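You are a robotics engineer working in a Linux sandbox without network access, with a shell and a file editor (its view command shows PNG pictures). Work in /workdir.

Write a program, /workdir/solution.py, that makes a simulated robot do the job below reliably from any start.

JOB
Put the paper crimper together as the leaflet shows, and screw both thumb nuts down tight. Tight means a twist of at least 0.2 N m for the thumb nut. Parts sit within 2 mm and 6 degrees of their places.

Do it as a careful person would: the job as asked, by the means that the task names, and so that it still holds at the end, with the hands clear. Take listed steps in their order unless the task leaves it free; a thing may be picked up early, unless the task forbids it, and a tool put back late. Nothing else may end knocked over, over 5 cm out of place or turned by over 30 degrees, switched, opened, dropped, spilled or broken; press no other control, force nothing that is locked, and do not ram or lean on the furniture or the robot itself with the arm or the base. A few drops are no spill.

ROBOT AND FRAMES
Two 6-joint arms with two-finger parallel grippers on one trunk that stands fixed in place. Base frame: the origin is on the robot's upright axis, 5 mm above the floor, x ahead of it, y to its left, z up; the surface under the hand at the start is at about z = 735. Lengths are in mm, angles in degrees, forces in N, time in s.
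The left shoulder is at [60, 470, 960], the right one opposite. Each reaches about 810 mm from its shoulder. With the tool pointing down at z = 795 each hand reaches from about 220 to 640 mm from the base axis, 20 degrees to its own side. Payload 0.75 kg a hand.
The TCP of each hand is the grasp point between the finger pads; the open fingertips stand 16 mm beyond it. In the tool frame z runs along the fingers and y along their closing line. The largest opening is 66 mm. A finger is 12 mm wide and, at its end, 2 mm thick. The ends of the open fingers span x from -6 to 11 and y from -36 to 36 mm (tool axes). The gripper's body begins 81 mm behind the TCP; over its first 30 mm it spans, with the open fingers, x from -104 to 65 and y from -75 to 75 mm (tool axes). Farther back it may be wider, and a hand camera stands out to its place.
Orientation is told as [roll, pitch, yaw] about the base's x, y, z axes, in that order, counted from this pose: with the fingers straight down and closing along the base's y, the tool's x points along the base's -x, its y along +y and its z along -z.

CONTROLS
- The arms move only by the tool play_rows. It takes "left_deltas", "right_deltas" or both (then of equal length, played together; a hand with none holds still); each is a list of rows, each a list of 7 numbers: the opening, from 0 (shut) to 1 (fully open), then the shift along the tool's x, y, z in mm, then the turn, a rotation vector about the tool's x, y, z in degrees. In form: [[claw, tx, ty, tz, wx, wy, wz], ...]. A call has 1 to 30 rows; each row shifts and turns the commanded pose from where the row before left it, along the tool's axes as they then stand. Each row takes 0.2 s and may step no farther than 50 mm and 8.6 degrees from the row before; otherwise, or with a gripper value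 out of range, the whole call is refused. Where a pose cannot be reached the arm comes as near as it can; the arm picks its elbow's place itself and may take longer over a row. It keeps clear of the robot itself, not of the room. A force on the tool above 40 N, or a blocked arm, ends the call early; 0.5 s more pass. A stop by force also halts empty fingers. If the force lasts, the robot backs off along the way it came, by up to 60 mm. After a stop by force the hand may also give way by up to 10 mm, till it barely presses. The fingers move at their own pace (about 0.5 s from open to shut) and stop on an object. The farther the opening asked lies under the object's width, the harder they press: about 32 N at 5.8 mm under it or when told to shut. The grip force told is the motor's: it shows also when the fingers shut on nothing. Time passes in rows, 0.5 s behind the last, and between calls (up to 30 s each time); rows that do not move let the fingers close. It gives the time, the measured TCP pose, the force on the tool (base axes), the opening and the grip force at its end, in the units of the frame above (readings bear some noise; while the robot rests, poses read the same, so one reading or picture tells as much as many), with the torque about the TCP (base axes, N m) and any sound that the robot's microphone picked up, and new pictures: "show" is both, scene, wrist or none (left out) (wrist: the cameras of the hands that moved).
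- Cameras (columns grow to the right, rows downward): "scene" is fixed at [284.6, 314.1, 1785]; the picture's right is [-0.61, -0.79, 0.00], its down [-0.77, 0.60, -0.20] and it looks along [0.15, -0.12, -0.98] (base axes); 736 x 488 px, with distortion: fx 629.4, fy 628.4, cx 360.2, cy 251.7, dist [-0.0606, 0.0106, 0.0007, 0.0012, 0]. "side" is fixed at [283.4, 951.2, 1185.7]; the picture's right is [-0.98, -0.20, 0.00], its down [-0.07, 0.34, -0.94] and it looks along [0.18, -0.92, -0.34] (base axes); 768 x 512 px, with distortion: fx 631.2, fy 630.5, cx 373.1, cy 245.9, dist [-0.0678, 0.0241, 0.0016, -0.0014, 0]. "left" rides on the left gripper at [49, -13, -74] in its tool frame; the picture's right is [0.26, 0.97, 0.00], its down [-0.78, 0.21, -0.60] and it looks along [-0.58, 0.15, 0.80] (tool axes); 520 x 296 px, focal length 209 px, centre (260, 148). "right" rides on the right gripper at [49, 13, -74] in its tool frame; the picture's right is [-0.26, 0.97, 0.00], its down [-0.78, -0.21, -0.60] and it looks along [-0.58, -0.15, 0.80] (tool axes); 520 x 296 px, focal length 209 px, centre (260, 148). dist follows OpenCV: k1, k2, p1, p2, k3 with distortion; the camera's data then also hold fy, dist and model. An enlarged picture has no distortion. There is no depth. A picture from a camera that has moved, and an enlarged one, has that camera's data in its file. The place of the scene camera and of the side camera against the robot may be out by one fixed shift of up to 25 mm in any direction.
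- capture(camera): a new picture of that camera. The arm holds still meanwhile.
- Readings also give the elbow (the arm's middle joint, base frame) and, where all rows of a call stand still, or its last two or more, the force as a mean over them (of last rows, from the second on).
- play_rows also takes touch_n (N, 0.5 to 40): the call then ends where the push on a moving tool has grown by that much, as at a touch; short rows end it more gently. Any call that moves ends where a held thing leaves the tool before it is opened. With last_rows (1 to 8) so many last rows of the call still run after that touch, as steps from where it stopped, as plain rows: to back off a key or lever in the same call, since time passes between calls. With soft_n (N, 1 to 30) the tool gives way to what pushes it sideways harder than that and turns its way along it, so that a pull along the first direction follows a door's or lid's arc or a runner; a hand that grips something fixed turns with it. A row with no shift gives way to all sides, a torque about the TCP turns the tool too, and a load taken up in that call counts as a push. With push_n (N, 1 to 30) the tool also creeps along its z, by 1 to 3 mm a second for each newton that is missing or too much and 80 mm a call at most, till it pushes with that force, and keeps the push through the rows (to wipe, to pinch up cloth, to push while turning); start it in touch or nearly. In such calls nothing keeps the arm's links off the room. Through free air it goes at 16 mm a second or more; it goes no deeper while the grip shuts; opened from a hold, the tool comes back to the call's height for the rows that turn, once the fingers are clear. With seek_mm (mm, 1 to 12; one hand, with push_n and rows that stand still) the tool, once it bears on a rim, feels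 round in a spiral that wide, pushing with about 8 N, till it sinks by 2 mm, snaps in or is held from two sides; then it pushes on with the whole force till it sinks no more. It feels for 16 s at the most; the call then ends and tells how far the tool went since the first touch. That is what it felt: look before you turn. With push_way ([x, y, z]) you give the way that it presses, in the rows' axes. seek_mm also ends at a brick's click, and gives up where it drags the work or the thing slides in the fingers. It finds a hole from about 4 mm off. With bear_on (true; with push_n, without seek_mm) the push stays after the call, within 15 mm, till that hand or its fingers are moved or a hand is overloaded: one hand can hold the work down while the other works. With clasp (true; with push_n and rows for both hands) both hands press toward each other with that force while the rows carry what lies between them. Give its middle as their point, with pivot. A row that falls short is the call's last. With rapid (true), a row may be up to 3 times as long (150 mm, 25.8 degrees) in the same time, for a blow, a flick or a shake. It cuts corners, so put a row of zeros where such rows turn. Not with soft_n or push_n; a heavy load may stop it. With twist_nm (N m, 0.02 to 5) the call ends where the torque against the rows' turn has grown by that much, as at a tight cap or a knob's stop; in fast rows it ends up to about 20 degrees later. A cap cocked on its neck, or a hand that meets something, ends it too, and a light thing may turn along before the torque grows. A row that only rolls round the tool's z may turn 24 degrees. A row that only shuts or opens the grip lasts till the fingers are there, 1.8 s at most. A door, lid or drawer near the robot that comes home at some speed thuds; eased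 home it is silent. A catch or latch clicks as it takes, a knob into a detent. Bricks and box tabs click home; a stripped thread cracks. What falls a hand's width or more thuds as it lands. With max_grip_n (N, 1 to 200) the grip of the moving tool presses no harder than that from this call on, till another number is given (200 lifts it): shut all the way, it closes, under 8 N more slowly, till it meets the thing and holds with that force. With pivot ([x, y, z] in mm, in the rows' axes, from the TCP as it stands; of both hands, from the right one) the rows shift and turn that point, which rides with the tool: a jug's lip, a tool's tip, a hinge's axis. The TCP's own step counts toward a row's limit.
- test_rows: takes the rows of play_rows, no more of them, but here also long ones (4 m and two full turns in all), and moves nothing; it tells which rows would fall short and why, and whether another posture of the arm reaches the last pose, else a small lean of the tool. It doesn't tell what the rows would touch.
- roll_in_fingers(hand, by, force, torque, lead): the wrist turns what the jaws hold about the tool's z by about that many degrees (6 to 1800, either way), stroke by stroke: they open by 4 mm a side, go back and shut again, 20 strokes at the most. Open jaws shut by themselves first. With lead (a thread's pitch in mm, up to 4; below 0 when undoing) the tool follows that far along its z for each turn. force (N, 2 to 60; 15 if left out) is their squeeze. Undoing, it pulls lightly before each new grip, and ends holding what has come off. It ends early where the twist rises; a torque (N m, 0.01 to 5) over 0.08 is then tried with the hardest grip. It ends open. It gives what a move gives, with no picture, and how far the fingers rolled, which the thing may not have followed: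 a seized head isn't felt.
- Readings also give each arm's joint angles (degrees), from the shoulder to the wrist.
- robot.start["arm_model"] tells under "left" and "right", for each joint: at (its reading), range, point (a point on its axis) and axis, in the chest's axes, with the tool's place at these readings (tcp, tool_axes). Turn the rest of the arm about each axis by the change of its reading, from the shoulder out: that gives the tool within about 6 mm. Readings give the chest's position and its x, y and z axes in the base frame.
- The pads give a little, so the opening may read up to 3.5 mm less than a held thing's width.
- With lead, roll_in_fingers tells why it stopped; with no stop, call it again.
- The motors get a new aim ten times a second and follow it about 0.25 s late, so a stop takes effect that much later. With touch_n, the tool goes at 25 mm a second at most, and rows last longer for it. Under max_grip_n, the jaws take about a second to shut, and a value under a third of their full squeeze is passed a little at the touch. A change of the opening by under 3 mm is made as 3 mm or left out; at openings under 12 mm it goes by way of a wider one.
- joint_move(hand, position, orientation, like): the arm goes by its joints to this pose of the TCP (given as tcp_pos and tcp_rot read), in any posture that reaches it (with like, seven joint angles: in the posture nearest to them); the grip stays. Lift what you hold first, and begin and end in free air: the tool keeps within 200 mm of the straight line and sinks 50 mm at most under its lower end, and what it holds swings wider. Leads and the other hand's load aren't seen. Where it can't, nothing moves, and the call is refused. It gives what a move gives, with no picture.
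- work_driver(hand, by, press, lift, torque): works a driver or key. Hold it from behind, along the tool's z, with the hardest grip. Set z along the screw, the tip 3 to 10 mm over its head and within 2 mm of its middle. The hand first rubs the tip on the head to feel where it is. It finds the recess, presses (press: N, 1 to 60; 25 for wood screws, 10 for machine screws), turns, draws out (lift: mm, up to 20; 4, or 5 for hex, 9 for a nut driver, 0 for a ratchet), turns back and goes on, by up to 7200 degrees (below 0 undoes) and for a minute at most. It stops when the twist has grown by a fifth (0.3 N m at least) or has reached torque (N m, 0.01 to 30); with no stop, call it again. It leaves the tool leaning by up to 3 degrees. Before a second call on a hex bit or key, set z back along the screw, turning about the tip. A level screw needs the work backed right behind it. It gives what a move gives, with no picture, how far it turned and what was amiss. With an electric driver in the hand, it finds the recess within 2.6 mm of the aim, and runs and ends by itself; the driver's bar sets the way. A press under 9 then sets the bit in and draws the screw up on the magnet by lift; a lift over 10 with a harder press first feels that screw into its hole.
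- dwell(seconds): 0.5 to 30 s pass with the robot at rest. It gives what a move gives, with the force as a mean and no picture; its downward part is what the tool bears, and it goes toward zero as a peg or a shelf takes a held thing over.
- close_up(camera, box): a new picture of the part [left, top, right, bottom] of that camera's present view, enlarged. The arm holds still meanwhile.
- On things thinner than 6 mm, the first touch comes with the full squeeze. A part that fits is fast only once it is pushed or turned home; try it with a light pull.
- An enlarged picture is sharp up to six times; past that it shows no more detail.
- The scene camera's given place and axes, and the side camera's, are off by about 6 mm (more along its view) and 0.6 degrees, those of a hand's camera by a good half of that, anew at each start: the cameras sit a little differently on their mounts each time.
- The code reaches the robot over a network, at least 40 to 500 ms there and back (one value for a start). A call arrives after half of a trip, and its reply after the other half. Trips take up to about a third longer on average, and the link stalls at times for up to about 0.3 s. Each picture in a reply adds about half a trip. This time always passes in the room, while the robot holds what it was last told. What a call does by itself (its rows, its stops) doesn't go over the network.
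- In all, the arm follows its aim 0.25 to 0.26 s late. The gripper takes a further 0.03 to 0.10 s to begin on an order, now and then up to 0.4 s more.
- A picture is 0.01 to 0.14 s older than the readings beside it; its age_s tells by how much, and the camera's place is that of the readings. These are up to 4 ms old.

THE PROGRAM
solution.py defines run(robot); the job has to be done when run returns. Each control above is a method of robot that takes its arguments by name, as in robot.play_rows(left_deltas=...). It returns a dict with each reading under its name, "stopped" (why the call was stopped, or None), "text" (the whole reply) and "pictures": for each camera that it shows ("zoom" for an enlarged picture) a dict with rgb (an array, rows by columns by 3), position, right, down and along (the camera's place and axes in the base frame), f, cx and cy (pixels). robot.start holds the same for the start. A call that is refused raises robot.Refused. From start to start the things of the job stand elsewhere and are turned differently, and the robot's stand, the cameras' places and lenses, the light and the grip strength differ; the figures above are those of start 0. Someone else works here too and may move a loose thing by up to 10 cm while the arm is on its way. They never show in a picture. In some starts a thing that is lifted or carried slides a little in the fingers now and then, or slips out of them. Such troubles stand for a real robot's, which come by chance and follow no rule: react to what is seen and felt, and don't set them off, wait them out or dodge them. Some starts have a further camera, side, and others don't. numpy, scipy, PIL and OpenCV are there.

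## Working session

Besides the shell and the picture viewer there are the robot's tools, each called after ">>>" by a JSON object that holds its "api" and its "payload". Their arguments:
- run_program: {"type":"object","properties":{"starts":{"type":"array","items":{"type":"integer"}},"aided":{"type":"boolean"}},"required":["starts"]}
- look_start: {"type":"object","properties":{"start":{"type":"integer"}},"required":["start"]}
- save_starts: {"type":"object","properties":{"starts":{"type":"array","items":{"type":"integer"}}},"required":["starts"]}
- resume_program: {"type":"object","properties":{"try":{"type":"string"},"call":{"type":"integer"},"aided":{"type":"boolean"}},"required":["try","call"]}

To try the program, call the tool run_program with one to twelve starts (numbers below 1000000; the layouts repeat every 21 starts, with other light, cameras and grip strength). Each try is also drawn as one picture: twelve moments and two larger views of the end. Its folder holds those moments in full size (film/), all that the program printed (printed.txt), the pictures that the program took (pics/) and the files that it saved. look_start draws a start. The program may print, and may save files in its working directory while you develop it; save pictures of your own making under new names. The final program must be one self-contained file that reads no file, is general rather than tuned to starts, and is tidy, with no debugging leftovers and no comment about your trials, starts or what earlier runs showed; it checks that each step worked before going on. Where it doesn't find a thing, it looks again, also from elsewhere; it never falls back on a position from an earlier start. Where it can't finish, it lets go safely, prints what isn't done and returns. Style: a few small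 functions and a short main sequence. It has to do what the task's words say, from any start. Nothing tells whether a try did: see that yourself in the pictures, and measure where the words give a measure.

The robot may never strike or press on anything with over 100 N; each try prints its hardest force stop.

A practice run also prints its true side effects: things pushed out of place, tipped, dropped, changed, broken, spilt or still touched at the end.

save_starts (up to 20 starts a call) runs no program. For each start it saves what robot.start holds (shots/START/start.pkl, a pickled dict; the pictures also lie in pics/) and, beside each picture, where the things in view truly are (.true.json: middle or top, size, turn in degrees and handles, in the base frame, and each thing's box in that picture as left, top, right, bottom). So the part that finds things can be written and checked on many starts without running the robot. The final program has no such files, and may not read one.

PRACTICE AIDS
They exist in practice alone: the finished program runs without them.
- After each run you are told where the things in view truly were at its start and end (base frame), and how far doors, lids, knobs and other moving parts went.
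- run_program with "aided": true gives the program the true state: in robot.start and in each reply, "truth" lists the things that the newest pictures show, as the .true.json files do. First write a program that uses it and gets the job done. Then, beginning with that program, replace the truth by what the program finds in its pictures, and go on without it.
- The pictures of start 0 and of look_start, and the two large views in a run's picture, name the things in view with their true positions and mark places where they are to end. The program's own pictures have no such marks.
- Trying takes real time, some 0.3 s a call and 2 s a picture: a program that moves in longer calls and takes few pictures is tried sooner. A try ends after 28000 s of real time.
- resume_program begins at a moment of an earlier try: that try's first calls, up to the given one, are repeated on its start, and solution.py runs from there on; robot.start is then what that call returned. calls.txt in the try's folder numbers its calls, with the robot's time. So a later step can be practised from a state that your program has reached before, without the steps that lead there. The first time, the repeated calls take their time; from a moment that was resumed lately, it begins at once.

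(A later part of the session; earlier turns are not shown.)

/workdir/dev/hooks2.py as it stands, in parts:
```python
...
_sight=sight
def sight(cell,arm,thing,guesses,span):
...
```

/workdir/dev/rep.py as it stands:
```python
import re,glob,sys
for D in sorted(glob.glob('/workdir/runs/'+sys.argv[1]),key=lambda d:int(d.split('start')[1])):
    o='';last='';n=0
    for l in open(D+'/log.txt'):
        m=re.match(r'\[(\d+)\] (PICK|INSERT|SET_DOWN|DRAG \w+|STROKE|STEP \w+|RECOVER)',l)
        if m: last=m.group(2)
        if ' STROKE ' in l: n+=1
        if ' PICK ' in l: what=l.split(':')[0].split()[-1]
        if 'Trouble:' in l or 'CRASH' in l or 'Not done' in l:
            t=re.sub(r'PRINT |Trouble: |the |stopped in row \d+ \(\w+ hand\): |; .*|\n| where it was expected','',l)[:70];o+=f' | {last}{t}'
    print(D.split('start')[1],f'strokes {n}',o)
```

```bash
cd /workdir && cat dev/hooks2.py && wc -l src/*.py && python dev/rep.py '029*' | head -60
```

```text
_CELL=[]
_sight=sight
def sight(cell,arm,thing,guesses,span):
    _CELL[:]=[cell]
    try: p=_sight(cell,arm,thing,guesses,span)
    except Trouble: say('  sight FAILED',thing.kind.name,'dbg',_N[0],f'{_LAST[0]:.2f}');raise
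    by=sys._getframe(1).f_code.co_name;extra=''
    if thing is cell.frame and arm.load: extra=f'HELD in frame {to_step(inv(p)@arm.tool@arm.hold)} F {np.array(_TRUTH["reply"][arm.name+"_contact_force"])}'
    elif thing is arm.load and norm((p-cell.frame.pose)[:2,3])<70: extra=f'HELD in frame {desc(inv(cell.frame.pose)@p)}'
    elif thing is not cell.frame and norm((p-cell.frame.pose)[:2,3])<60 and arm.load is None: extra=f'in frame {desc(inv(cell.frame.pose)@p)}'
    say(f'  {by} {thing.kind.name.split()[-1]} d{_N[0]} {_LAST[0]:.2f} moved {to_step(inv(guesses[0])@p)}',extra);return p
_LAST=[0];_match2=match
def match(*a,**k):
    r=_match2(*a,**k);_LAST[0]=r[1];return r
def _wrap(name,note=lambda *a:''):
    f=globals()[name]
    def g(*a,**k):
        say(name.upper(),note(*a),'t',_TRUTH['reply']['time']);return f(*a,**k)
    globals()[name]=g
_wrap('pick',lambda c,p,m:f'{versus(p)} | {m.arm.name} lean {angle(-(p.pose@inv(m.grip.hold))[:3,2],UP):.0f} w {m.grip.width:.0f} cost {m.cost:.0f} final {m.final}')
_wrap('insert',lambda c,p,m:f'open {m.arm.opening} slip {to_step(inv(m.grip.hold)@m.arm.hold)}');_wrap('set_down',lambda c,p,m:desc(m.target))
_wrap('drag',lambda c,t,m:f'{t.kind.name} {m[:2,3]}');_wrap('recover')
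_KINDS={k:v for k,v in globals().items() if isinstance(v,Kind)}
def checkpoint(cell):
    idx=lambda t:None if t is None else cell.things.index(t)
    pickle.dump(dict(table=cell.table,scene=cell.scene.mount,plain={c.name:c.plain for c in (cell.scene,cell.left.camera,cell.right.camera)},start={k:cell.robot.start[k] for k in('arm_model','chest position')},things=[([k for k,v in _KINDS.items() if v is t.kind][0],t.pose,t.seat) for t in cell.things],homes={idx(t):t.slid_from[0] for t in cell.things if t.slid_from},
      arms=[(a.errors,a.trim,a.claw,a.command,a.camera.mount,idx(a.load),a.hold) for a in cell.arms],reply={k:v for k,v in _TRUTH['reply'].items() if k!='pictures'}),open(f'state_{_CALLS[0]}.pkl','wb'))
def restore(robot,f):
    s=pickle.load(open(f,'rb'));robot.start={**s['reply'],**robot.start,**s['start'],'pictures':s['plain']};_TRUTH['reply']=robot.start;c=Cell(robot);c.table=s['table'];c.scene.mount=s['scene'];_CALLS[0]=int(f.split('_')[-1][:-4])
    c.things=[Thing(_KINDS[k],p,q) for k,p,q in s['things']];c.leaflet,c.frame,c.board=c.things[:3]
    for k,p in s['homes'].items(): c.things[k].slid_from=(p,)
    for a,v in zip(c.arms,s['arms']): a.errors,a.trim,a.claw,a.command,a.camera.mount,k,a.hold=v;a.load=None if k is None else c.things[k]
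    return c
_persist=persist
def persist(c,step,*d):
    checkpoint(c);say('STEP',step.__name__,getattr(d[0],'name','') if d else '','t',_TRUTH['reply']['time']);return _persist(c,step,*d)
_TW=[];_swivel=swivel;_stroke=stroke
def swivel(arm,s,a,b):
    _swivel(arm,s,a,b)
    if b>a: _TW.append(int(round(100*arm.twist)));_TRUTH['grip']=_TRUTH['reply']['left_grasp_force']
def stroke(arm,step,*a):
    _TW.clear()
    try: return _stroke(arm,step,*a)
    finally: say('STROKE',step,*_TW,'grip',_TRUTH.get('grip'))
_print=print
def print(*a,**k):
    if 'file' in k: return _print(*a,**k)
    say('PRINT',*a);'Trouble' in str(a) or _print(' '.join(map(str,a))[:40])
   79 src/a_geometry.py
  100 src/b_shapes.py
   79 src/c_models.py
  160 src/d_vision.py
  130 src/e_arm.py
   96 src/f_kinds.py
  137 src/g_cell.py
  149 src/h_travel.py
  214 src/i_plan.py
   84 src/j_handling.py
  140 src/k_assembly.py
  138 src/z_main.py
 1506 total
107 strokes 0  | STEP fit_part[244] CRASH TypeError("sight() got an unexpected keyword argument 'in_
109 strokes 0  | DRAG frame[236] CRASH TypeError("sight() got an unexpected keyword argument 'in_
110 strokes 0  | STEP fit_part[461] CRASH TypeError("sight() got an unexpected keyword argument 'in_
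111 strokes 0  | STEP fit_part[187] CRASH TypeError("sight() got an unexpected keyword argument 'in_
112 strokes 0  | DRAG frame[453] CRASH TypeError("sight() got an unexpected keyword argument 'in_
113 strokes 0  | DRAG frame[270] CRASH TypeError("sight() got an unexpected keyword argument 'in_
114 strokes 0  | STEP fit_part[263] CRASH TypeError("sight() got an unexpected keyword argument 'in_
116 strokes 0  | DRAG frame[231] CRASH TypeError("sight() got an unexpected keyword argument 'in_
117 strokes 0  | DRAG frame[246] CRASH TypeError("sight() got an unexpected keyword argument 'in_
118 strokes 0  | DRAG frame[195] CRASH TypeError("sight() got an unexpected keyword argument 'in_
119 strokes 0  | DRAG frame[247] CRASH TypeError("sight() got an unexpected keyword argument 'in_
122 strokes 0  | DRAG parts[184] CRASH TypeError("sight() got an unexpected keyword argument 'in_
```

```bash
cd /workdir && python - <<'E'
import re
s=open('dev/hooks2.py').read()
s=s.replace("def sight(cell,arm,thing,guesses,span):","def sight(cell,arm,thing,guesses,span,*a,**k):").replace("p=_sight(cell,arm,thing,guesses,span)","p=_sight(cell,arm,thing,guesses,span,*a,**k)")
open('dev/hooks2.py','w').write(s)
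E
cat src/z_main.py src/k_assembly.py src/j_handling.py
```

```text
# ---------------------------------------------------------------- the job

TRIES = 8


def survey(cell):
    """Find all loose things afresh."""
    park(cell, *cell.arms)
    for thing in cell.things:
        if thing.seat is None:
            thing.pose = None
    search(cell, cell.scene)
    look_around(cell, cell.frame, cell.board)
    if cell.frame.pose is None:
        raise Trouble("the frame is not to be seen")


def look_around(cell, *wanted):
    """Search the bench with the hands' cameras while any of some things is missing."""
    for x, y in product((310, 440, 570, 680), (170, 0, 340, -170, -340)):
        arm = cell.left if y > 0 else cell.right
        if any(thing.pose is None for thing in wanted):
            for tool in islice(viewpoints(cell, arm, np.array([x, y, cell.table]), 330), 1):
                travel(cell, arm, tool)
                search(cell, arm.camera)


def nearest(cell, kind, place):
    look_around(cell, *cell.loose(kind))
    if not (found := [part for part in cell.loose(kind) if part.pose is not None]):
        raise Trouble(f"no {kind.name} is to be seen")
    return min(found, key=lambda part: norm((part.pose - place)[:3, 3]))


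def get_ready(cell):
    park(cell, cell.right, cell.left)
    for arm in cell.arms:
        calibrate_camera(arm)
    survey(cell)
    marks = [cell.frame, nearest(cell, A_PLATE, LEVEL)]
    calibrate_arms(cell, marks)
    park(cell, *cell.arms)
    calibrate_scene(cell, marks)
    survey(cell)


def draw_near(cell):
    """Slide the frame and the board to where the arms can work on them, a few times at the most."""
    for thing, awkwardness in ((cell.frame, frame_awkwardness), (cell.board, board_awkwardness)):
        if thing.pose is not None and len(thing.slid_from) < 4:
            if (way := handiest_way(cell, thing, awkwardness)) is not None:
                thing.slid_from += (thing.pose,)
                drag(cell, thing, way)
                survey(cell)


def fit_part(cell, kind, seat):
    """Put a part in its place, by way of the table if it has to change hands or be turned over."""
    for part in cell.loose(kind):
        if part.pose is None or norm((part.pose - cell.frame.pose @ seat)[:2, 3]) < 25:
            with suppress(Trouble):
                return check_seat(cell, examine(cell, cell.frame), part, seat)
    draw_near(cell)
    part = nearest(cell, kind, cell.frame.pose @ seat)
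    for _ in range(5):
        examine(cell, part)
        move = plan(cell, part, seat)
        pick(cell, part, move)
        if move.final:
            insert(cell, part, move)
            release(move.arm)
            return check_seat(cell, move.arm, part, move.target)
        set_down(cell, part, move)
    raise Trouble(f"the {kind.name} cannot be brought into a good grip")


def fasten(cell, seat):
    """Put a nut on a stud and screw it down. One that an earlier attempt has left there is checked afresh."""
    for part in cell.things:
        if part.seat is not None and np.allclose(part.seat[:3, 3], seat[:3, 3]):
            part.seat = part.pose = None
    screw_down(cell, fit_part(cell, A_NUT, seat))


def tidy_up(cell):
    board = cell.board
    if board.slid_from and board.pose is not None:
        back = (board.slid_from[0] - board.pose)[:2, 3]
        if norm(back) > 35:
            drag(cell, board, shift(*back - 15 * unit(back)))


def recover(cell):
    """After a mishap, get the hands clear and empty, and see where everything is now."""
    for arm in cell.arms:
        if arm.opening < 7:
            arm.load = None
        if arm.claw < 1 and not arm.load:
            release(arm)
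    survey(cell)
    for arm in cell.arms:
        if arm.load:
            set_down(cell, arm.load, way_to_let_go(cell, arm))


def persist(cell, step, *details):
    """Whether a step worked within a few tries."""
    for again in range(TRIES):
        try:
            if again:
                recover(cell)
            step(cell, *details)
            return True
        except Trouble as trouble:
            print("Trouble:", trouble)
    return False


JOB = {
    "find the parts": (get_ready,),
    "fit the drive roller": (fit_part, A_DRIVE_ROLLER, shift(z=47)),
    "fit the upper roller": (fit_part, AN_UPPER_ROLLER, shift(z=77)),
    "fit the first bearing block": (fit_part, A_BLOCK, shift(40, 0, 90)),
    "fit the second bearing block": (fit_part, A_BLOCK, shift(-40, 0, 90)),
    "fit the top plate": (fit_part, A_PLATE, shift(z=102)),
    "screw the first thumb nut down": (fasten, shift(*STUDS[0], 114)),
    "screw the second thumb nut down": (fasten, shift(*STUDS[1], 114)),
    "put the parts board back": (tidy_up,),
}


def run(robot):
    cell, to_do = Cell(robot), list(JOB)
    while to_do and persist(cell, *JOB[to_do[0]]):
        to_do.pop(0)
    with suppress(Trouble):
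        recover(cell)
    print("Not done: " + ", ".join(to_do) if to_do else "The crimper is assembled and both thumb nuts are tight.")
# ---------------------------------------------------------------- putting parts in

def sight_frame(cell, arm):
    cell.frame.pose = sight(cell, arm, cell.frame, [cell.frame.pose], 12)


def peek_at_frame(cell, arm, over):
    """The plate hides the frame, so look at it from beside the pose over it."""
    def edges_in_view(tool):
        view = View(arm.camera.plain, tool @ arm.camera.mount)
        return share_in_view(view, FRAME, cell.frame.pose, fingers(tool, arm.opening) + [(PLATE, tool @ arm.hold)])

    tools = [shift(*aside) @ over for aside in ring(55, 0, sides=12)]
    tool, _ = best((tool, edges_in_view(tool) * arm.reaches(over, tool)) for tool in tools)[0]
    arm.line(tool)
    sight_frame(cell, arm)
    arm.line(over)


def insert(cell, part, move):
    """Line the held part up over its place and lower it in. Where it catches, lift it and try again.

    The arm gives way outward when it presses down, so it aims a little short.
    """
    arm, frame, entry = move.arm, cell.frame, part.kind.entry
    bottom = THREAD if part.kind is A_NUT else 2
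    inward = unit((arm.shoulder - frame.pose[:3, 3])[:2])

    def tool(height, short=0.0):
        return shift(*short * inward) @ frame.pose @ shift(z=height) @ move.target @ inv(arm.hold)

    def held():
        return shift(*-move.target[:3, 3]) @ inv(frame.pose) @ arm.tool @ arm.hold

    def lowered(short):
        heights = [*np.arange(entry - 5, bottom + 3, -8), bottom]
        for height, goal in [(height, tool(height, short)) for height in heights]:
            arm.line(goal, pace=3)
            if height > entry - 20:
                check_hold(cell, arm)
            if held()[2, 3] > height + 3 or angle(held()[:3, 0], move.target[:3, 0]) > 7:
                return held()[2, 3] < min(bottom + 5, entry - 3)
        return True

    check_hold(cell, arm, 5)
    travel(cell, arm, tool(entry + 22))
    for short in (0.6, 1.4, 0.6, 2.0, 0.0, 1.4):
        check_hold(cell, arm, 5)
        arm.line(tool(entry + 12))
        if part.kind is A_PLATE:
            peek_at_frame(cell, arm, tool(entry + 12))
        else:
            sight_frame(cell, arm)
        check_hold(cell, arm)
        settle(arm, tool(entry + 2, short), 0.8)
        if lowered(short):
            return
        arm.line(shift(z=entry + 12 - held()[2, 3]) @ arm.tool, pace=5)
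    raise Trouble(f"the {part.kind.name} does not go in")


def check_seat(cell, arm, part, seat):
    """Count a part as fitted if it is seen in its place; a nut, anywhere on its thread."""
    thread = THREAD * (part.kind is A_NUT)
    part.pose = sight(cell, arm, part, [cell.frame.pose @ shift(z=thread / 2) @ seat], 5, in_doubt=True)
    off = shift(*-seat[:3, 3]) @ inv(cell.frame.pose) @ part.pose @ inv(placed(seat, np.zeros(3)))
    if norm(off[:2, 3]) > 3.5 or off[2, 3] > thread + 2.5 or angle(off[:3, 2], UP) > 6:
        raise Trouble(f"the {part.kind.name} does not sit in its place")
    part.seat = seat
    if part.kind is A_PLATE:
        cell.frame.kind = A_CLOSED_FRAME
        cell.things.remove(part)
    return part


# ---------------------------------------------------------------- screwing a nut down

NUT_IN_PADS = TIP - 5 * UP
SNUG, TIGHT, AMPLE = 0.18, 0.27, 0.36       # N m at the wrist, whose own friction takes up to 0.06


def swivel(arm, start, begin, end):
    """Turn the tool clockwise about the nut in its pads, from one angle past a pose to another."""
    angles = np.linspace(begin, end, int(abs(end - begin) / 7) + 2)[1:]
    arm.follow([start @ shift(*NUT_IN_PADS) @ turn(z=each) @ shift(*-NUT_IN_PADS) for each in angles])


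def stroke(arm, step, most, enough, count):
    """Turn the nut step by step till the twist is enough, then open and turn back.

    Gives the hardest twist that was felt, as a mean over count steps.
    """
    start, readings, twist, turned = arm.tool, [], 0.0, 0
    while turned < most and twist < enough:
        swivel(arm, start, turned, turned + step)
        turned += step
        readings.append(arm.twist)
        twist = max(twist, sum(readings[-count:]) / count)
    arm.grip(40)
    swivel(arm, start, turned, 0)
    return twist


def wound_back(arm, nut):
    """The pose from which a stroke begins."""
    tool = placed(DOWN, nut.pose[:3, 3])
    return tool @ turn(z=-160 - arm.joints_for(tool)[5]) @ shift(*-NUT_IN_PADS)


def grip_nut(cell, arm, nut):
    """Close the fingers with the nut in the middle of the pads, lest it roll out of them."""
    for _ in range(5):
        nut.pose = sight(cell, arm, nut, [nut.pose], 5)
        if norm((wound_back(arm, nut) - arm.tool)[:3, 3] * (1, 1, 0.6)) < 1:
            break
        arm.come_again(wound_back(arm, nut))
    arm.grip(0)
    if arm.opening < 21:
        raise Trouble("the fingers missed the thumb nut")


def screw_down(cell, nut):
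    """Run a nut down in long strokes till it is snug, then tighten it in short, slow ones."""
    arm, twist = cell.left, 0.0
    travel(cell, arm, shift(z=20) @ wound_back(arm, nut))
    nut.pose = sight(cell, arm, nut, [nut.pose], 10)
    arm.grip(40)
    for _ in range(14):
        grip_nut(cell, arm, nut)
        if twist < SNUG:
            twist = stroke(arm, 20, 320, SNUG, 1)
        elif (twist := stroke(arm, 3, 48, AMPLE, 3)) >= TIGHT:
            break
    else:
        raise Trouble("the thumb nut does not get tight")
    release(arm)
    sight_frame(cell, arm)
    if (inv(cell.frame.pose @ nut.seat) @ sight(cell, arm, nut, [nut.pose], 5))[2, 3] > 0.6 * THREAD:
        raise Trouble("the thumb nut is tight, but not down on the plate")
    print(f"A thumb nut is down, with {twist:.2f} N m at the wrist.")
# ---------------------------------------------------------------- taking and placing things

def examine(cell, thing):
    """Measure how a loose thing lies, with the hand's camera that gets the best view of it. Gives that arm."""
    kind, middle = thing.kind, apply(thing.pose, np.mean(thing.kind.shape.bounds, axis=0))
    views = [((arm, tool), -tool[2, 2] + 0.15 * (arm is cell.left)) for arm in cell.arms
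             for tool in islice(viewpoints(cell, arm, middle, max(170, 70 + kind.patch[0])), 1)]
    if not views:
        raise Trouble(f"the {kind.name} is out of reach")
    (arm, tool), _ = best(views)[0]
    travel(cell, arm, tool)
    others = kind.rests if kind.small else [turn(z=yaw) @ thing.pose for yaw in (-8, -4, 4, 8)]
    guesses = [placed(attitude, thing.pose[:3, 3]) for attitude in [thing.pose] + others]
    cell.empty_spots.append(thing.pose[:2, 3])
    thing.pose = sight(cell, arm, thing, guesses, 20, in_doubt=True)
    cell.empty_spots.pop()
    return arm


def check_hold(cell, arm, span=2):
    """Measure how the part sits in the fingers, in which it may have slid or tipped."""
    guesses = [arm.tool @ shift(*TIP) @ turn(y=tip) @ shift(*-TIP) @ arm.hold for tip in (0, -10, 10, -22, 22)]
    arm.hold = inv(arm.tool) @ sight(cell, arm, arm.load, guesses, span)


def settle(arm, goal, within):
    """Bring the tool to a goal, as closely as its joints allow."""
    arm.line(goal, pace=8)
    for _ in range(5):
        if norm((goal - arm.tool)[:3, 3] * (1, 1, 0.8)) > within:
            arm.come_again(goal)


def take_hold(cell, thing, move):
    """Close the fingers on a thing, looking at it again on the way. Gives its pose in the tool."""
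    arm, grip = move.arm, move.grip
    travel(cell, arm, thing.pose @ inv(grip.hold) @ shift(z=-STANDOFF))
    if thing is not cell.board:
        thing.pose = sight(cell, arm, thing, [thing.pose], 10)
    arm.grip(grip.width + SPARE)
    settle(arm, thing.pose @ inv(grip.hold) @ shift(z=-STANDOFF / 2), 2.5)
    if thing is not cell.board:
        thing.pose = sight(cell, arm, thing, [thing.pose], 3)
    settle(arm, thing.pose @ inv(grip.hold), 1.3)
    arm.grip(0)
    if not min(grip.width - 5, 0.6 * grip.width) < arm.opening < grip.width + 3:
        raise Trouble(f"the fingers missed the {thing.kind.name}")
    miss = to_step(inv(arm.tool) @ thing.pose @ inv(grip.hold))
    return from_step(miss * (1, 0, 1, 0, 1, 0)) @ grip.hold


def pick(cell, part, move):
    arm = move.arm
    arm.hold, arm.load, part.pose = take_hold(cell, part, move), part, None
    arm.line(shift(z=50) @ arm.tool, pace=8)


def release(arm):
    if arm.load:
        arm.load.pose, arm.load = arm.tool @ arm.hold, None
    arm.grip(arm.opening + 9)
    arm.line(arm.tool @ shift(z=-STANDOFF / 2), pace=8)
    arm.grip(FULL_OPENING)


def set_down(cell, part, move):
    arm = move.arm
    travel(cell, arm, shift(z=25) @ move.target @ inv(arm.hold))
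    with suppress(Trouble):
        check_hold(cell, arm, 5)
    arm.line(shift(z=-1) @ move.target @ inv(arm.hold), pace=4)
    release(arm)
    part.pose = cell.landed(part, part.pose)


def drag(cell, thing, way):
    """Slide the frame or the board over the table by one of its posts."""
    examine(cell, thing)
    for move in slides(cell, thing, way):
        take_hold(cell, thing, move)
        move.arm.line(move.target @ inv(move.grip.hold), pace=4)
        thing.pose = move.target
        return release(move.arm)
    raise Trouble(f"no hand can slide the {thing.kind.name}")
```

```bash
cd /workdir && cat src/g_cell.py src/h_travel.py src/f_kinds.py
```

```text
# ---------------------------------------------------------------- what stands where

BENCH = np.dstack(np.meshgrid(np.arange(190.0, 780, 2), np.arange(-480.0, 540, 2), indexing="ij"))
LOOSE = [A_DRIVE_ROLLER, AN_UPPER_ROLLER, A_PLATE, A_NUT, A_NUT, A_BLOCK, A_BLOCK]


@dataclass(eq=False)
class Thing:
    kind: Kind
    pose: np.ndarray = None
    seat: np.ndarray = None     # its pose in the frame, once it is put in
    slid_from: tuple = ()


class Cell:
    """The robot and what is known about the things before it."""

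    def __init__(self, robot):
        self.robot, self.table, self.scene = robot, 735.0, Camera(robot, "scene")
        self.arms = self.left, self.right = Arm(robot, "left"), Arm(robot, "right")
        self.things = [Thing(kind) for kind in [A_LEAFLET, A_FRAME, A_BOARD] + LOOSE]
        self.leaflet, self.frame, self.board = self.things[:3]
        self.empty_spots = []

    def loose(self, kind):
        return [thing for thing in self.things if thing.kind is kind and thing.seat is None]

    def missing(self):
        return [thing for thing in self.things if thing.pose is None and thing not in (self.left.load, self.right.load)]

    def lying(self):
        return [thing for thing in self.things if thing.kind in LOOSE and thing.seat is None and thing.pose is not None]

    def carried_by(self, base):
        """The parts that go along with the frame or the board."""
        fitted = [part for part in self.things if part.seat is not None and base is self.frame]
        return fitted + [part for part in self.lying()
                         if base.kind.shape.depth(np.r_[(inv(base.pose) @ part.pose)[:2, 3], 4]) > 0]

    def solids(self, *but):
        return [(thing.kind.shape, thing.pose if thing.seat is None else self.frame.pose @ thing.seat)
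                for thing in self.things
                if (thing if thing.seat is None else self.frame).pose is not None and thing not in but]

    def blockers(self, arm, thing):
        """What may hide a thing from a hand's camera."""
        near = [(shape, pose) for shape, pose in self.solids(thing, arm.load, self.leaflet, self.board)
                if norm((pose - arm.tool)[:2, 3]) < 200]
        held = [(arm.load.kind.shape, arm.tool @ arm.hold)] if arm.load not in (None, thing) else []
        return arm.camera.fingers + held + near

    def landed(self, thing, pose, way=UP, start=10.0):
        """The pose moved down along a way, from start mm higher, till it rests on something. Rollers tip too."""
        shape, way, rests = thing.kind.shape, way / way[2], []
        under = [(BOARD_AS_SUPPORT if other is BOARD else other, place)
                 for other, place in self.solids(thing, self.leaflet) if thing not in (self.frame, self.board)]
        for pose in [levelled(pose) @ turn(y=tip) for tip in (0, -4, 4, -8, 8)] if shape.shiny else [pose]:
            height, bottom = start, self.table - lowest(shape, pose)
            while height > bottom and (room := gap([(shape, shift(*height * way) @ pose)], under)) > -1.0:
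                height -= max(room, 0.5)
            rests.append(shift(*(height + 1.0 if height > bottom else bottom) * way) @ pose)
        return min(rests, key=lambda rest: rest[2, 3])


def tints(view, level, known):
    """The bench as from straight above: log(red / green) and log(blue / green) against its own colour.

    Known solids and what is too far to make out are left out. Small spots that outshine the bench count as white.
    """
    points, free = np.insert(BENCH, 2, level, axis=2), np.ones(view.rgb.shape[:2], np.uint8)
    for shape, pose in known:
        cv2.fillConvexPoly(free, cv2.convexHull(view.project(apply(pose, shape.corners)).round().astype(np.int32)), 0)
    rgb, free = (cv2.remap(image, view.project(points).astype(np.float32), None, cv2.INTER_LINEAR)
                 for image in (view.rgb, cv2.erode(free, None)))
    free = (free > 0) & (norm(points - view.pose[:3, 3], axis=2) < 2.3 * view.f)
    bench = np.median(rgb[free & (rgb[..., 1] >= np.median(rgb[free, 1]))], axis=0)
    rgb[~free] = bench
    colours = np.log((rgb + 8.0) / (bench + 8.0))
    tint = (colours[..., ::2] - colours[..., 1:2]) * (colours.max(2, keepdims=True) > -1.6)
    tint[((colours > 0.03) & (rgb > 1.12 * cv2.medianBlur(rgb, 31))).all(2)] = WHITE
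    return tint


def patches(cell, camera, view, kind):
    """Poses of the patches of a kind's colour and size that no known thing accounts for, likeliest first."""
    length, width, height = kind.patch
    known = camera.fingers + cell.solids(cell.board, None if kind.tint == TEAL else cell.frame)
    tint = tints(view, cell.table + height, known)
    mask = ((tint > kind.tint[::2]) & (tint < kind.tint[1::2])).all(2).astype(np.float32)
    reach = int(np.hypot(length, width) / 4) + 7
    across = 2 * np.dstack(np.mgrid[-reach:reach + 1, -reach:reach + 1])
    yaws, answers = range(-180, 0, 6 if length != width else 180), []
    for yaw in yaws:
        outside = (abs(across @ turn(z=yaw)[:2, :2]) - (length / 2, width / 2)).max(2)
        inner, rim = outside <= 0, (outside > 2) & (outside < 12)
        answers.append(cv2.filter2D(mask, -1, inner / inner.sum() - rim / rim.sum()))
    answer, turns = np.max(answers, axis=0), np.argmax(answers, axis=0)
    for _ in range(6):
        at = np.unravel_index(answer.argmax(), answer.shape)
        if answer[at] < 0.2:
            return
        yield shift(*BENCH[at], cell.table + height) @ turn(z=yaws[turns[at]])
        answer[norm(BENCH - BENCH[at], axis=2) < 0.4 * (length + width)] = 0


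def recognise(cell, camera, thing, patch):
    """Look closely at a patch. Gives the pose that the thing has if it is there, and its score.

    The scene camera is trusted less at a spot each time that a hand's camera has found nothing there.
    """
    kind, way = thing.kind, camera.pose[:3, 3] - patch[:3, 3]
    guesses = [standing(kind.shape, patch @ rest, cell.table) for rest in kind.rests]
    if thing not in (cell.frame, cell.board):
        first = cell.landed(thing, patch @ kind.rests[0], way, 130)
        guesses = [placed(rest, first[:3, 3]) if kind.small else cell.landed(thing, patch @ rest, way, 30)
                   for rest in kind.rests]
    view = camera.look([apply(guess, box(*zip(*kind.shape.bounds))) for guess in guesses], 15)
    pose, score = match(view, kind.shape, guesses, 5 + kind.patch[0] / 10, camera.fingers, (10 + norm(way) / 40, 8))
    score *= min(1.3 * share_in_view(view, kind.shape, pose, camera.fingers), 1)
    pose = cell.landed(thing, levelled(pose) if angle(pose[:3, 2], UP) < 7 else pose, way, 40)
    misses = sum(norm(pose[:2, 3] - spot) < 12 for spot in cell.empty_spots if camera is cell.scene)
    return pose, score - 0.07 * misses


def search(cell, camera):
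    """Look over the bench for the things whose places are not known."""
    view = camera.look(np.insert(BENCH[::20, ::20], 2, cell.table, axis=2), 100)
    if cell.leaflet.pose is None:
        guesses = [shift(BENCH.max() - 100, y, cell.table) @ turn(z=yaw) for y in (0, 160, 320) for yaw in range(-108, -70, 3)]
        cell.leaflet.pose = match(view, LEAFLET, guesses, 90, slack=(10, 1))[0]
    for kind in dict.fromkeys(thing.kind for thing in cell.missing()):
        missing = [thing for thing in cell.missing() if thing.kind is kind]
        finds = [recognise(cell, camera, missing[0], patch) for patch in patches(cell, camera, view, kind)]
        for pose, score in best(finds, len(finds)):
            room = gap([(kind.shape, pose)], cell.solids(cell.board, cell.leaflet))
            if missing and score > kind.found and room > -4:
                missing.pop().pose = pose
# ---------------------------------------------------------------- getting about

WRIST_HEIGHT, WRIST_REACH = 385.0, 555.0


def above(cell, arm, pose):
    """The pose lifted to where the hand clears everything in any attitude."""
    wrist = arm.wrist(pose)
    inward = wrist[:2] * min(WRIST_REACH / norm(wrist[:2]) - 1, 0)
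    return shift(*inward, max(cell.table + WRIST_HEIGHT - arm.shoulder[2] - wrist[2], 0)) @ pose


def rise(cell, arm):
    high = above(cell, arm, arm.tool)
    if high[2, 3] - arm.tool[2, 3] > 25:
        arm.line(high, pace=20)


def park(cell, *arms):
    for arm in arms:
        place = above(cell, arm, shift(*arm.shoulder + (240, 45 * (arm is cell.left), 0)) @ DOWN)
        if norm((place - arm.tool)[:3, 3]) > 40:
            rise(cell, arm)
            arm.jump(place)


def travel(cell, arm, goal):
    park(cell, cell.right if arm is cell.left else cell.left)
    rise(cell, arm)
    arm.jump(above(cell, arm, goal))
    arm.line(goal, pace=20)


def hand(tool, opening):
    return fingers(tool, opening) + [(HAND_BODY, tool)]


def clearance(cell, solids, *but):
    """How far some solids are from the robot's pedestal, the things and the table, whose height is known best."""
    over_table = min(lowest(*solid) for solid in solids) - cell.table
    return min(3 * over_table, gap(solids, cell.solids(*but) + [(PEDESTAL, LEVEL)]))


def viewpoints(cell, arm, point, distance):
    """Poses of the open hand from which its camera sees a point between the fingers, the most upright first."""
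    sight = arm.camera.mount[:3, 3] + distance * unit(TIP - arm.camera.mount[:3, 3])
    toward = shift(*point) @ turn(z=heading(point - arm.shoulder))
    for lean, roll, yaw in product((0, -15, 15, -30, -45), (0, 15, -15), (0, 30, -30, 60, -60, 90, -90)):
        tool = toward @ turn(roll, lean) @ turn(z=yaw) @ DOWN @ inv(shift(*sight))
        if arm.reaches(tool, above(cell, arm, tool)) and clearance(cell, hand(tool, FULL_OPENING)) > 14:
            yield tool


def sight(cell, arm, thing, guesses, span, in_doubt=False):
    """Measure a thing's pose with a hand's camera, starting from the likeliest guess."""
    shape, blockers = thing.kind.shape, cell.blockers(arm, thing)
    plane = arm.tool @ turn(x=90) if thing is arm.load else LEVEL
    view = arm.camera.look(apply(guesses[0], shape.corners), span + 4)
    pose, score = match(view, shape, guesses[:1], span, blockers, plane=plane)
    if len(guesses) > 1:
        move, span = (shift(*(pose - guesses[0])[:3, 3]), 5) if score > shape.likely else (LEVEL, span)
        other = match(view, shape, [move @ guess for guess in guesses[1:]], span, blockers, plane=plane)
        pose, score = other if other[1] > score + 0.02 else (pose, score)
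    if score < (thing.kind.found if in_doubt else thing.kind.likely):
        raise Trouble(f"the {thing.kind.name} is not where it was expected")
    return pose


# ---------------------------------------------------------------- measuring the robot's own errors

def calibrate_camera(arm):
    """Find how the hand's camera sits from the dark outline of the open fingers."""
    tips = Shape([shape.bodies[0] + pose[:3, 3] for shape, pose in fingers(LEVEL, arm.opening)], 0.5)
    tips.sharp[:] = False
    for depths in (range(-21, 22, 3), [0]):
        view = arm.camera.look(apply(arm.tool, box([0], (-45, 45), (0, 16))), 8)
        grey = view.rgb.mean(2)
        dark, light = np.percentile(grey, (2, 70))
        view.rgb = np.dstack([255 * np.clip((grey - dark) / (light - dark), 0.25, 0.7)] * 3)
        guesses = [slide(view, tips, shift(*depth * view.pose[:3, 2]) @ arm.tool, 14, plane=view.pose)[0] for depth in depths]
        pose, score = best(fit(view, tips, guess, reaches=(30, 20, 12, 8, 5, 3, 2, 2), slack=(8, 0.4))
                           for guess in [arm.tool] + guesses)[0]
        if score < 0.65:
            raise Trouble(f"the {arm.name} camera does not make out its fingers")
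        arm.camera.mount = inv(pose) @ view.pose


def sightings(cell, arm, thing, count):
    """Measure a thing from unlike postures. Gives the joint readings, each with the thing's pose in the tool."""
    middle = apply(thing.pose, np.mean(thing.kind.shape.bounds, axis=0))
    poses = [tool for distance in (220, 270) for tool in viewpoints(cell, arm, middle, distance)
             if tool[2, 3] > cell.table + 165]
    postures, used, found = [arm.joints_for(tool) * (2, 1, 1, 1, 1, 0.4) for tool in poses], [], []
    while len(found) < count and len(used) < min(2 * count, len(poses)):
        k = np.argmax([min((norm(q - other) for other in used), default=0) for q in postures])
        used.append(postures[k])
        travel(cell, arm, poses[k])
        view = arm.camera.look(apply(thing.pose, thing.kind.shape.corners), 35)
        guesses = [thing.pose @ turn(z=yaw) for yaw in (0, -4, 4)]
        pose, _ = match(view, thing.kind.shape, guesses, 50, arm.camera.fingers, slack=(30, 10))
        pose, score = fit(view, thing.kind.shape, pose, arm.camera.fingers, slack=(30, 10))
        if score > 0.55:
            found.append((arm, arm.joints, thing, inv(arm.tool) @ pose))
    if len(found) < 2:
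        raise Trouble(f"the {arm.name} camera does not make out the {thing.kind.name}")
    return found


def calibrate_arms(cell, marks):
    """Find the joints' errors and the table's height from views of two level things, and with them their poses."""
    seen = (sightings(cell, cell.right, marks[1], 5) + sightings(cell, cell.left, marks[1], 3)
            + sightings(cell, cell.left, marks[0], 4))
    rough = {mark: levelled(mark.pose) for mark in marks}
    spread = np.r_[np.tile([1, 1, 1, 2.5, 2.5, 1.5, 0.4, 0.4], 2), [100] * 8]

    def adopt(x):
        cell.left.errors, cell.right.errors = x[:8], x[8:16]
        return {mark: rough[mark] @ shift(*move[:3]) @ turn(z=move[3]) for mark, move in zip(marks, x[16:].reshape(2, 4))}

    def misfit(x):
        poses = adopt(x)
        return np.concatenate([to_step(inv(arm.pose_at(q)) @ poses[mark] @ inv(held)) * (1, 1, 1, 5, 5, 5)
                               for arm, q, mark, held in seen] + [x / spread])

    result = least_squares(misfit, np.zeros(24), loss="soft_l1", f_scale=2)
    if np.percentile(abs(result.fun), 90) > 5:
        adopt(np.zeros(24))
        raise Trouble("the views do not agree")
    for mark, pose in adopt(result.x).items():
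        mark.pose = pose
    cell.table = cell.frame.pose[2, 3]


def calibrate_scene(cell, marks):
    """Find the scene camera's place from its view of things that the hands have measured."""
    eye, corners, seen = cell.scene.mount, box((-55, 55), (-27, 27), [0]), []
    for mark in marks:
        view = cell.scene.look(apply(mark.pose, mark.kind.shape.corners), 55)
        pose, score = match(view, mark.kind.shape, [mark.pose], 55, slack=(35, 2))
        if score < mark.kind.likely:
            raise Trouble(f"the scene camera does not make out the {mark.kind.name}")
        seen.append(apply(inv(eye) @ pose, corners))

    def misfit(x):
        due = np.array([apply(inv(eye @ from_step(x)) @ mark.pose, corners) for mark in marks])
        return np.r_[1000 * (unit(seen) - unit(due)).ravel(), (seen - due)[..., 2].ravel() / 15,
                     x / np.repeat([15, 0.6], 3)]

    cell.scene.mount = eye @ from_step(least_squares(misfit, np.zeros(6)).x)
# ---------------------------------------------------------------- how things look, lie and are held

@dataclass(eq=False)
class Grip:
    hold: np.ndarray        # the part's pose in the tool
    width: float
    cost: float
    final: bool             # good enough to put the part in its place with


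@dataclass(eq=False)
class Kind:
    name: str
    shape: Shape
    tint: tuple             # least and most of log(red / green) and log(blue / green), against the bench
    patch: tuple            # length, width and height above the table of what shows that tint from above
    rests: list             # the ways it may lie, from the middle of that patch
    grips: list = ()
    twins: list = ()        # turns that leave it fit for its place
    entry: float = 0.0      # its height above its place where it may first catch on the frame
    sides: list = ()        # directions in it that may point up half way through turning it over
    likely: float = 0.45    # the score of a fit that will do where it is expected
    found: float = 0.56     # and the one that tells it from all else of its colour and size

    @property
    def small(self):
        return np.ptp(self.shape.corners) < 30


def holding(attitude, lean, depth, point=(0, 0, 0), x=TIP[0]):
    """The hold with a point of the part depth mm behind the fingertips, the tool leaning about its closing line."""
    return shift(x, 0, TIP[2] - depth) @ turn(y=lean) @ DOWN @ attitude @ inv(shift(*point))


def roller_grips(middle):
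    return [Grip(holding(turn(z=end) @ turn(x=spin), lean, 7, (middle, 0, 0), 1), 30, 0, lean == 0 and end == 0)
            for end, spin, lean in product((0, 180), range(-40, 41, 5), range(-45, 46, 5))]


def block_grips():
    across = [Grip(holding(turn(z=side), lean, depth, (0, y, 2.5)), 20, cost, abs(lean) <= 20 and y == 0)
              for side, lean, (depth, y, cost)
              in product((-90, 90), range(-180, 180, 5), ((2, 0, 0), (0, 0, 1), (2, -7, 6), (2, 7, 6)))]
    return across + [Grip(holding(turn(x=side), lean, 2), 16, 2, False)
                     for side, lean in product((-90, 90), range(-180, 180, 5))]


def plate_grips():
    return [Grip(holding(turn(z=end), lean, depth), 54, cost, -15 <= lean <= 35)
            for end, lean, (depth, cost) in product((0, 180), range(-45, 46, 5), ((12, 0), (7, 2), (3, 4), (1.5, 10)))]


def nut_grips():
    return [Grip(holding(turn(z=yaw), lean, 3 if lean else 6.5, (0, 0, 3)), 26, 0, lean == 0)
            for yaw, lean in product(range(0, 360, 15), range(-180, 180, 5))]


def post_grips(width, yaw, *points):
    """Grips by which the frame or the board can be slid over the table, at points in their order of preference."""
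    return [Grip(holding(turn(z=yaw + side), lean, 0, point), width, 8 * rank, False)
            for (rank, point), side, lean in product(enumerate(points), (0, 180), range(-45, 46, 5))]


def rough_grips(shape, pose):
    """Grips of a small part as it lies, from all sides. Deep ones are best: a fingertip can wedge in a block's slot."""
    def width(way):
        return np.ptp(apply(way, shape.corners)[:, 1])

    narrowest = min(spun([placed(pose, np.zeros(3))], 1, 180), key=width)
    return [Grip(holding(way, lean, depth), width(way), cost + (width(way) - width(narrowest)) / 2, False)
            for way, lean, (depth, cost) in product(spun([narrowest], 15), range(-50, 51, 5), ((5, 0), (2, 15)))]


def spun(attitudes, step, end=360):
    return [turn(z=yaw) @ attitude for attitude in attitudes for yaw in range(0, end, step)]


TEAL, WHITE = (-3, -0.2, -0.3, 0.5), (0.1, 0.0)
ROLLS = [turn(x=spin) for spin in range(-60, 61, 5)]
A_LEAFLET = Kind("leaflet", LEAFLET, (), (), [])
A_FRAME = Kind("frame", FRAME, TEAL, (160, 110, 25), [LEVEL],
               post_grips(12, 90, (-40, 0, 36), (-40, 16, 60), (-40, -16, 60)), found=0.38)
A_CLOSED_FRAME = replace(A_FRAME, shape=CLOSED_FRAME)
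A_BOARD = Kind("parts board", BOARD, (0.19, 0.6, -0.37, -0.08), (270, 220, 8), [LEVEL],
               post_grips(30, 0, (-30, -6, 20), (-110, -6, 20)) + post_grips(36, 0, (-40, -72, 13)))
A_DRIVE_ROLLER = Kind("drive roller", DRIVE_ROLLER, (0.7, 4, -0.6, 0.6), (18, 40, 35), spun([shift(x=-62.6)], 10),
                      roller_grips(5), ROLLS, POST_TOP - 47 + 6, likely=0.3, found=0.34)
AN_UPPER_ROLLER = Kind("upper roller", UPPER_ROLLER, (0.05, 0.3, -0.03, 0.3), (60, 29, 32), spun([turn(z=-8)], 4, 17),
                       roller_grips(0), spun(ROLLS, 180), POST_TOP - 77 + 6, likely=0.3, found=0.34)
A_PLATE = Kind("top plate", PLATE, TEAL, (110, 54, 25), [LEVEL], plate_grips(), spun([LEVEL], 180), 20)
A_BLOCK = Kind("bearing block", BLOCK, (0.05, 0.19, -0.075, 0.05), (20, 20, 16),
               spun([LEVEL, turn(x=180)], 15, 180) + spun([turn(x=90), turn(y=90), turn(x=28), turn(y=28)], 15),
               block_grips(), spun([LEVEL], 180), 16, [(0, 1, 0), (0, -1, 0)])
A_NUT = Kind("thumb nut", NUT, (0.1, 0.75, -3, -0.38), (22, 22, 16),
             [LEVEL, turn(y=180)] + spun([turn(y=25), turn(y=54), turn(y=90), turn(y=155)], 24),
             nut_grips(), spun([LEVEL], 15), 12, ring(1, 0))
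```

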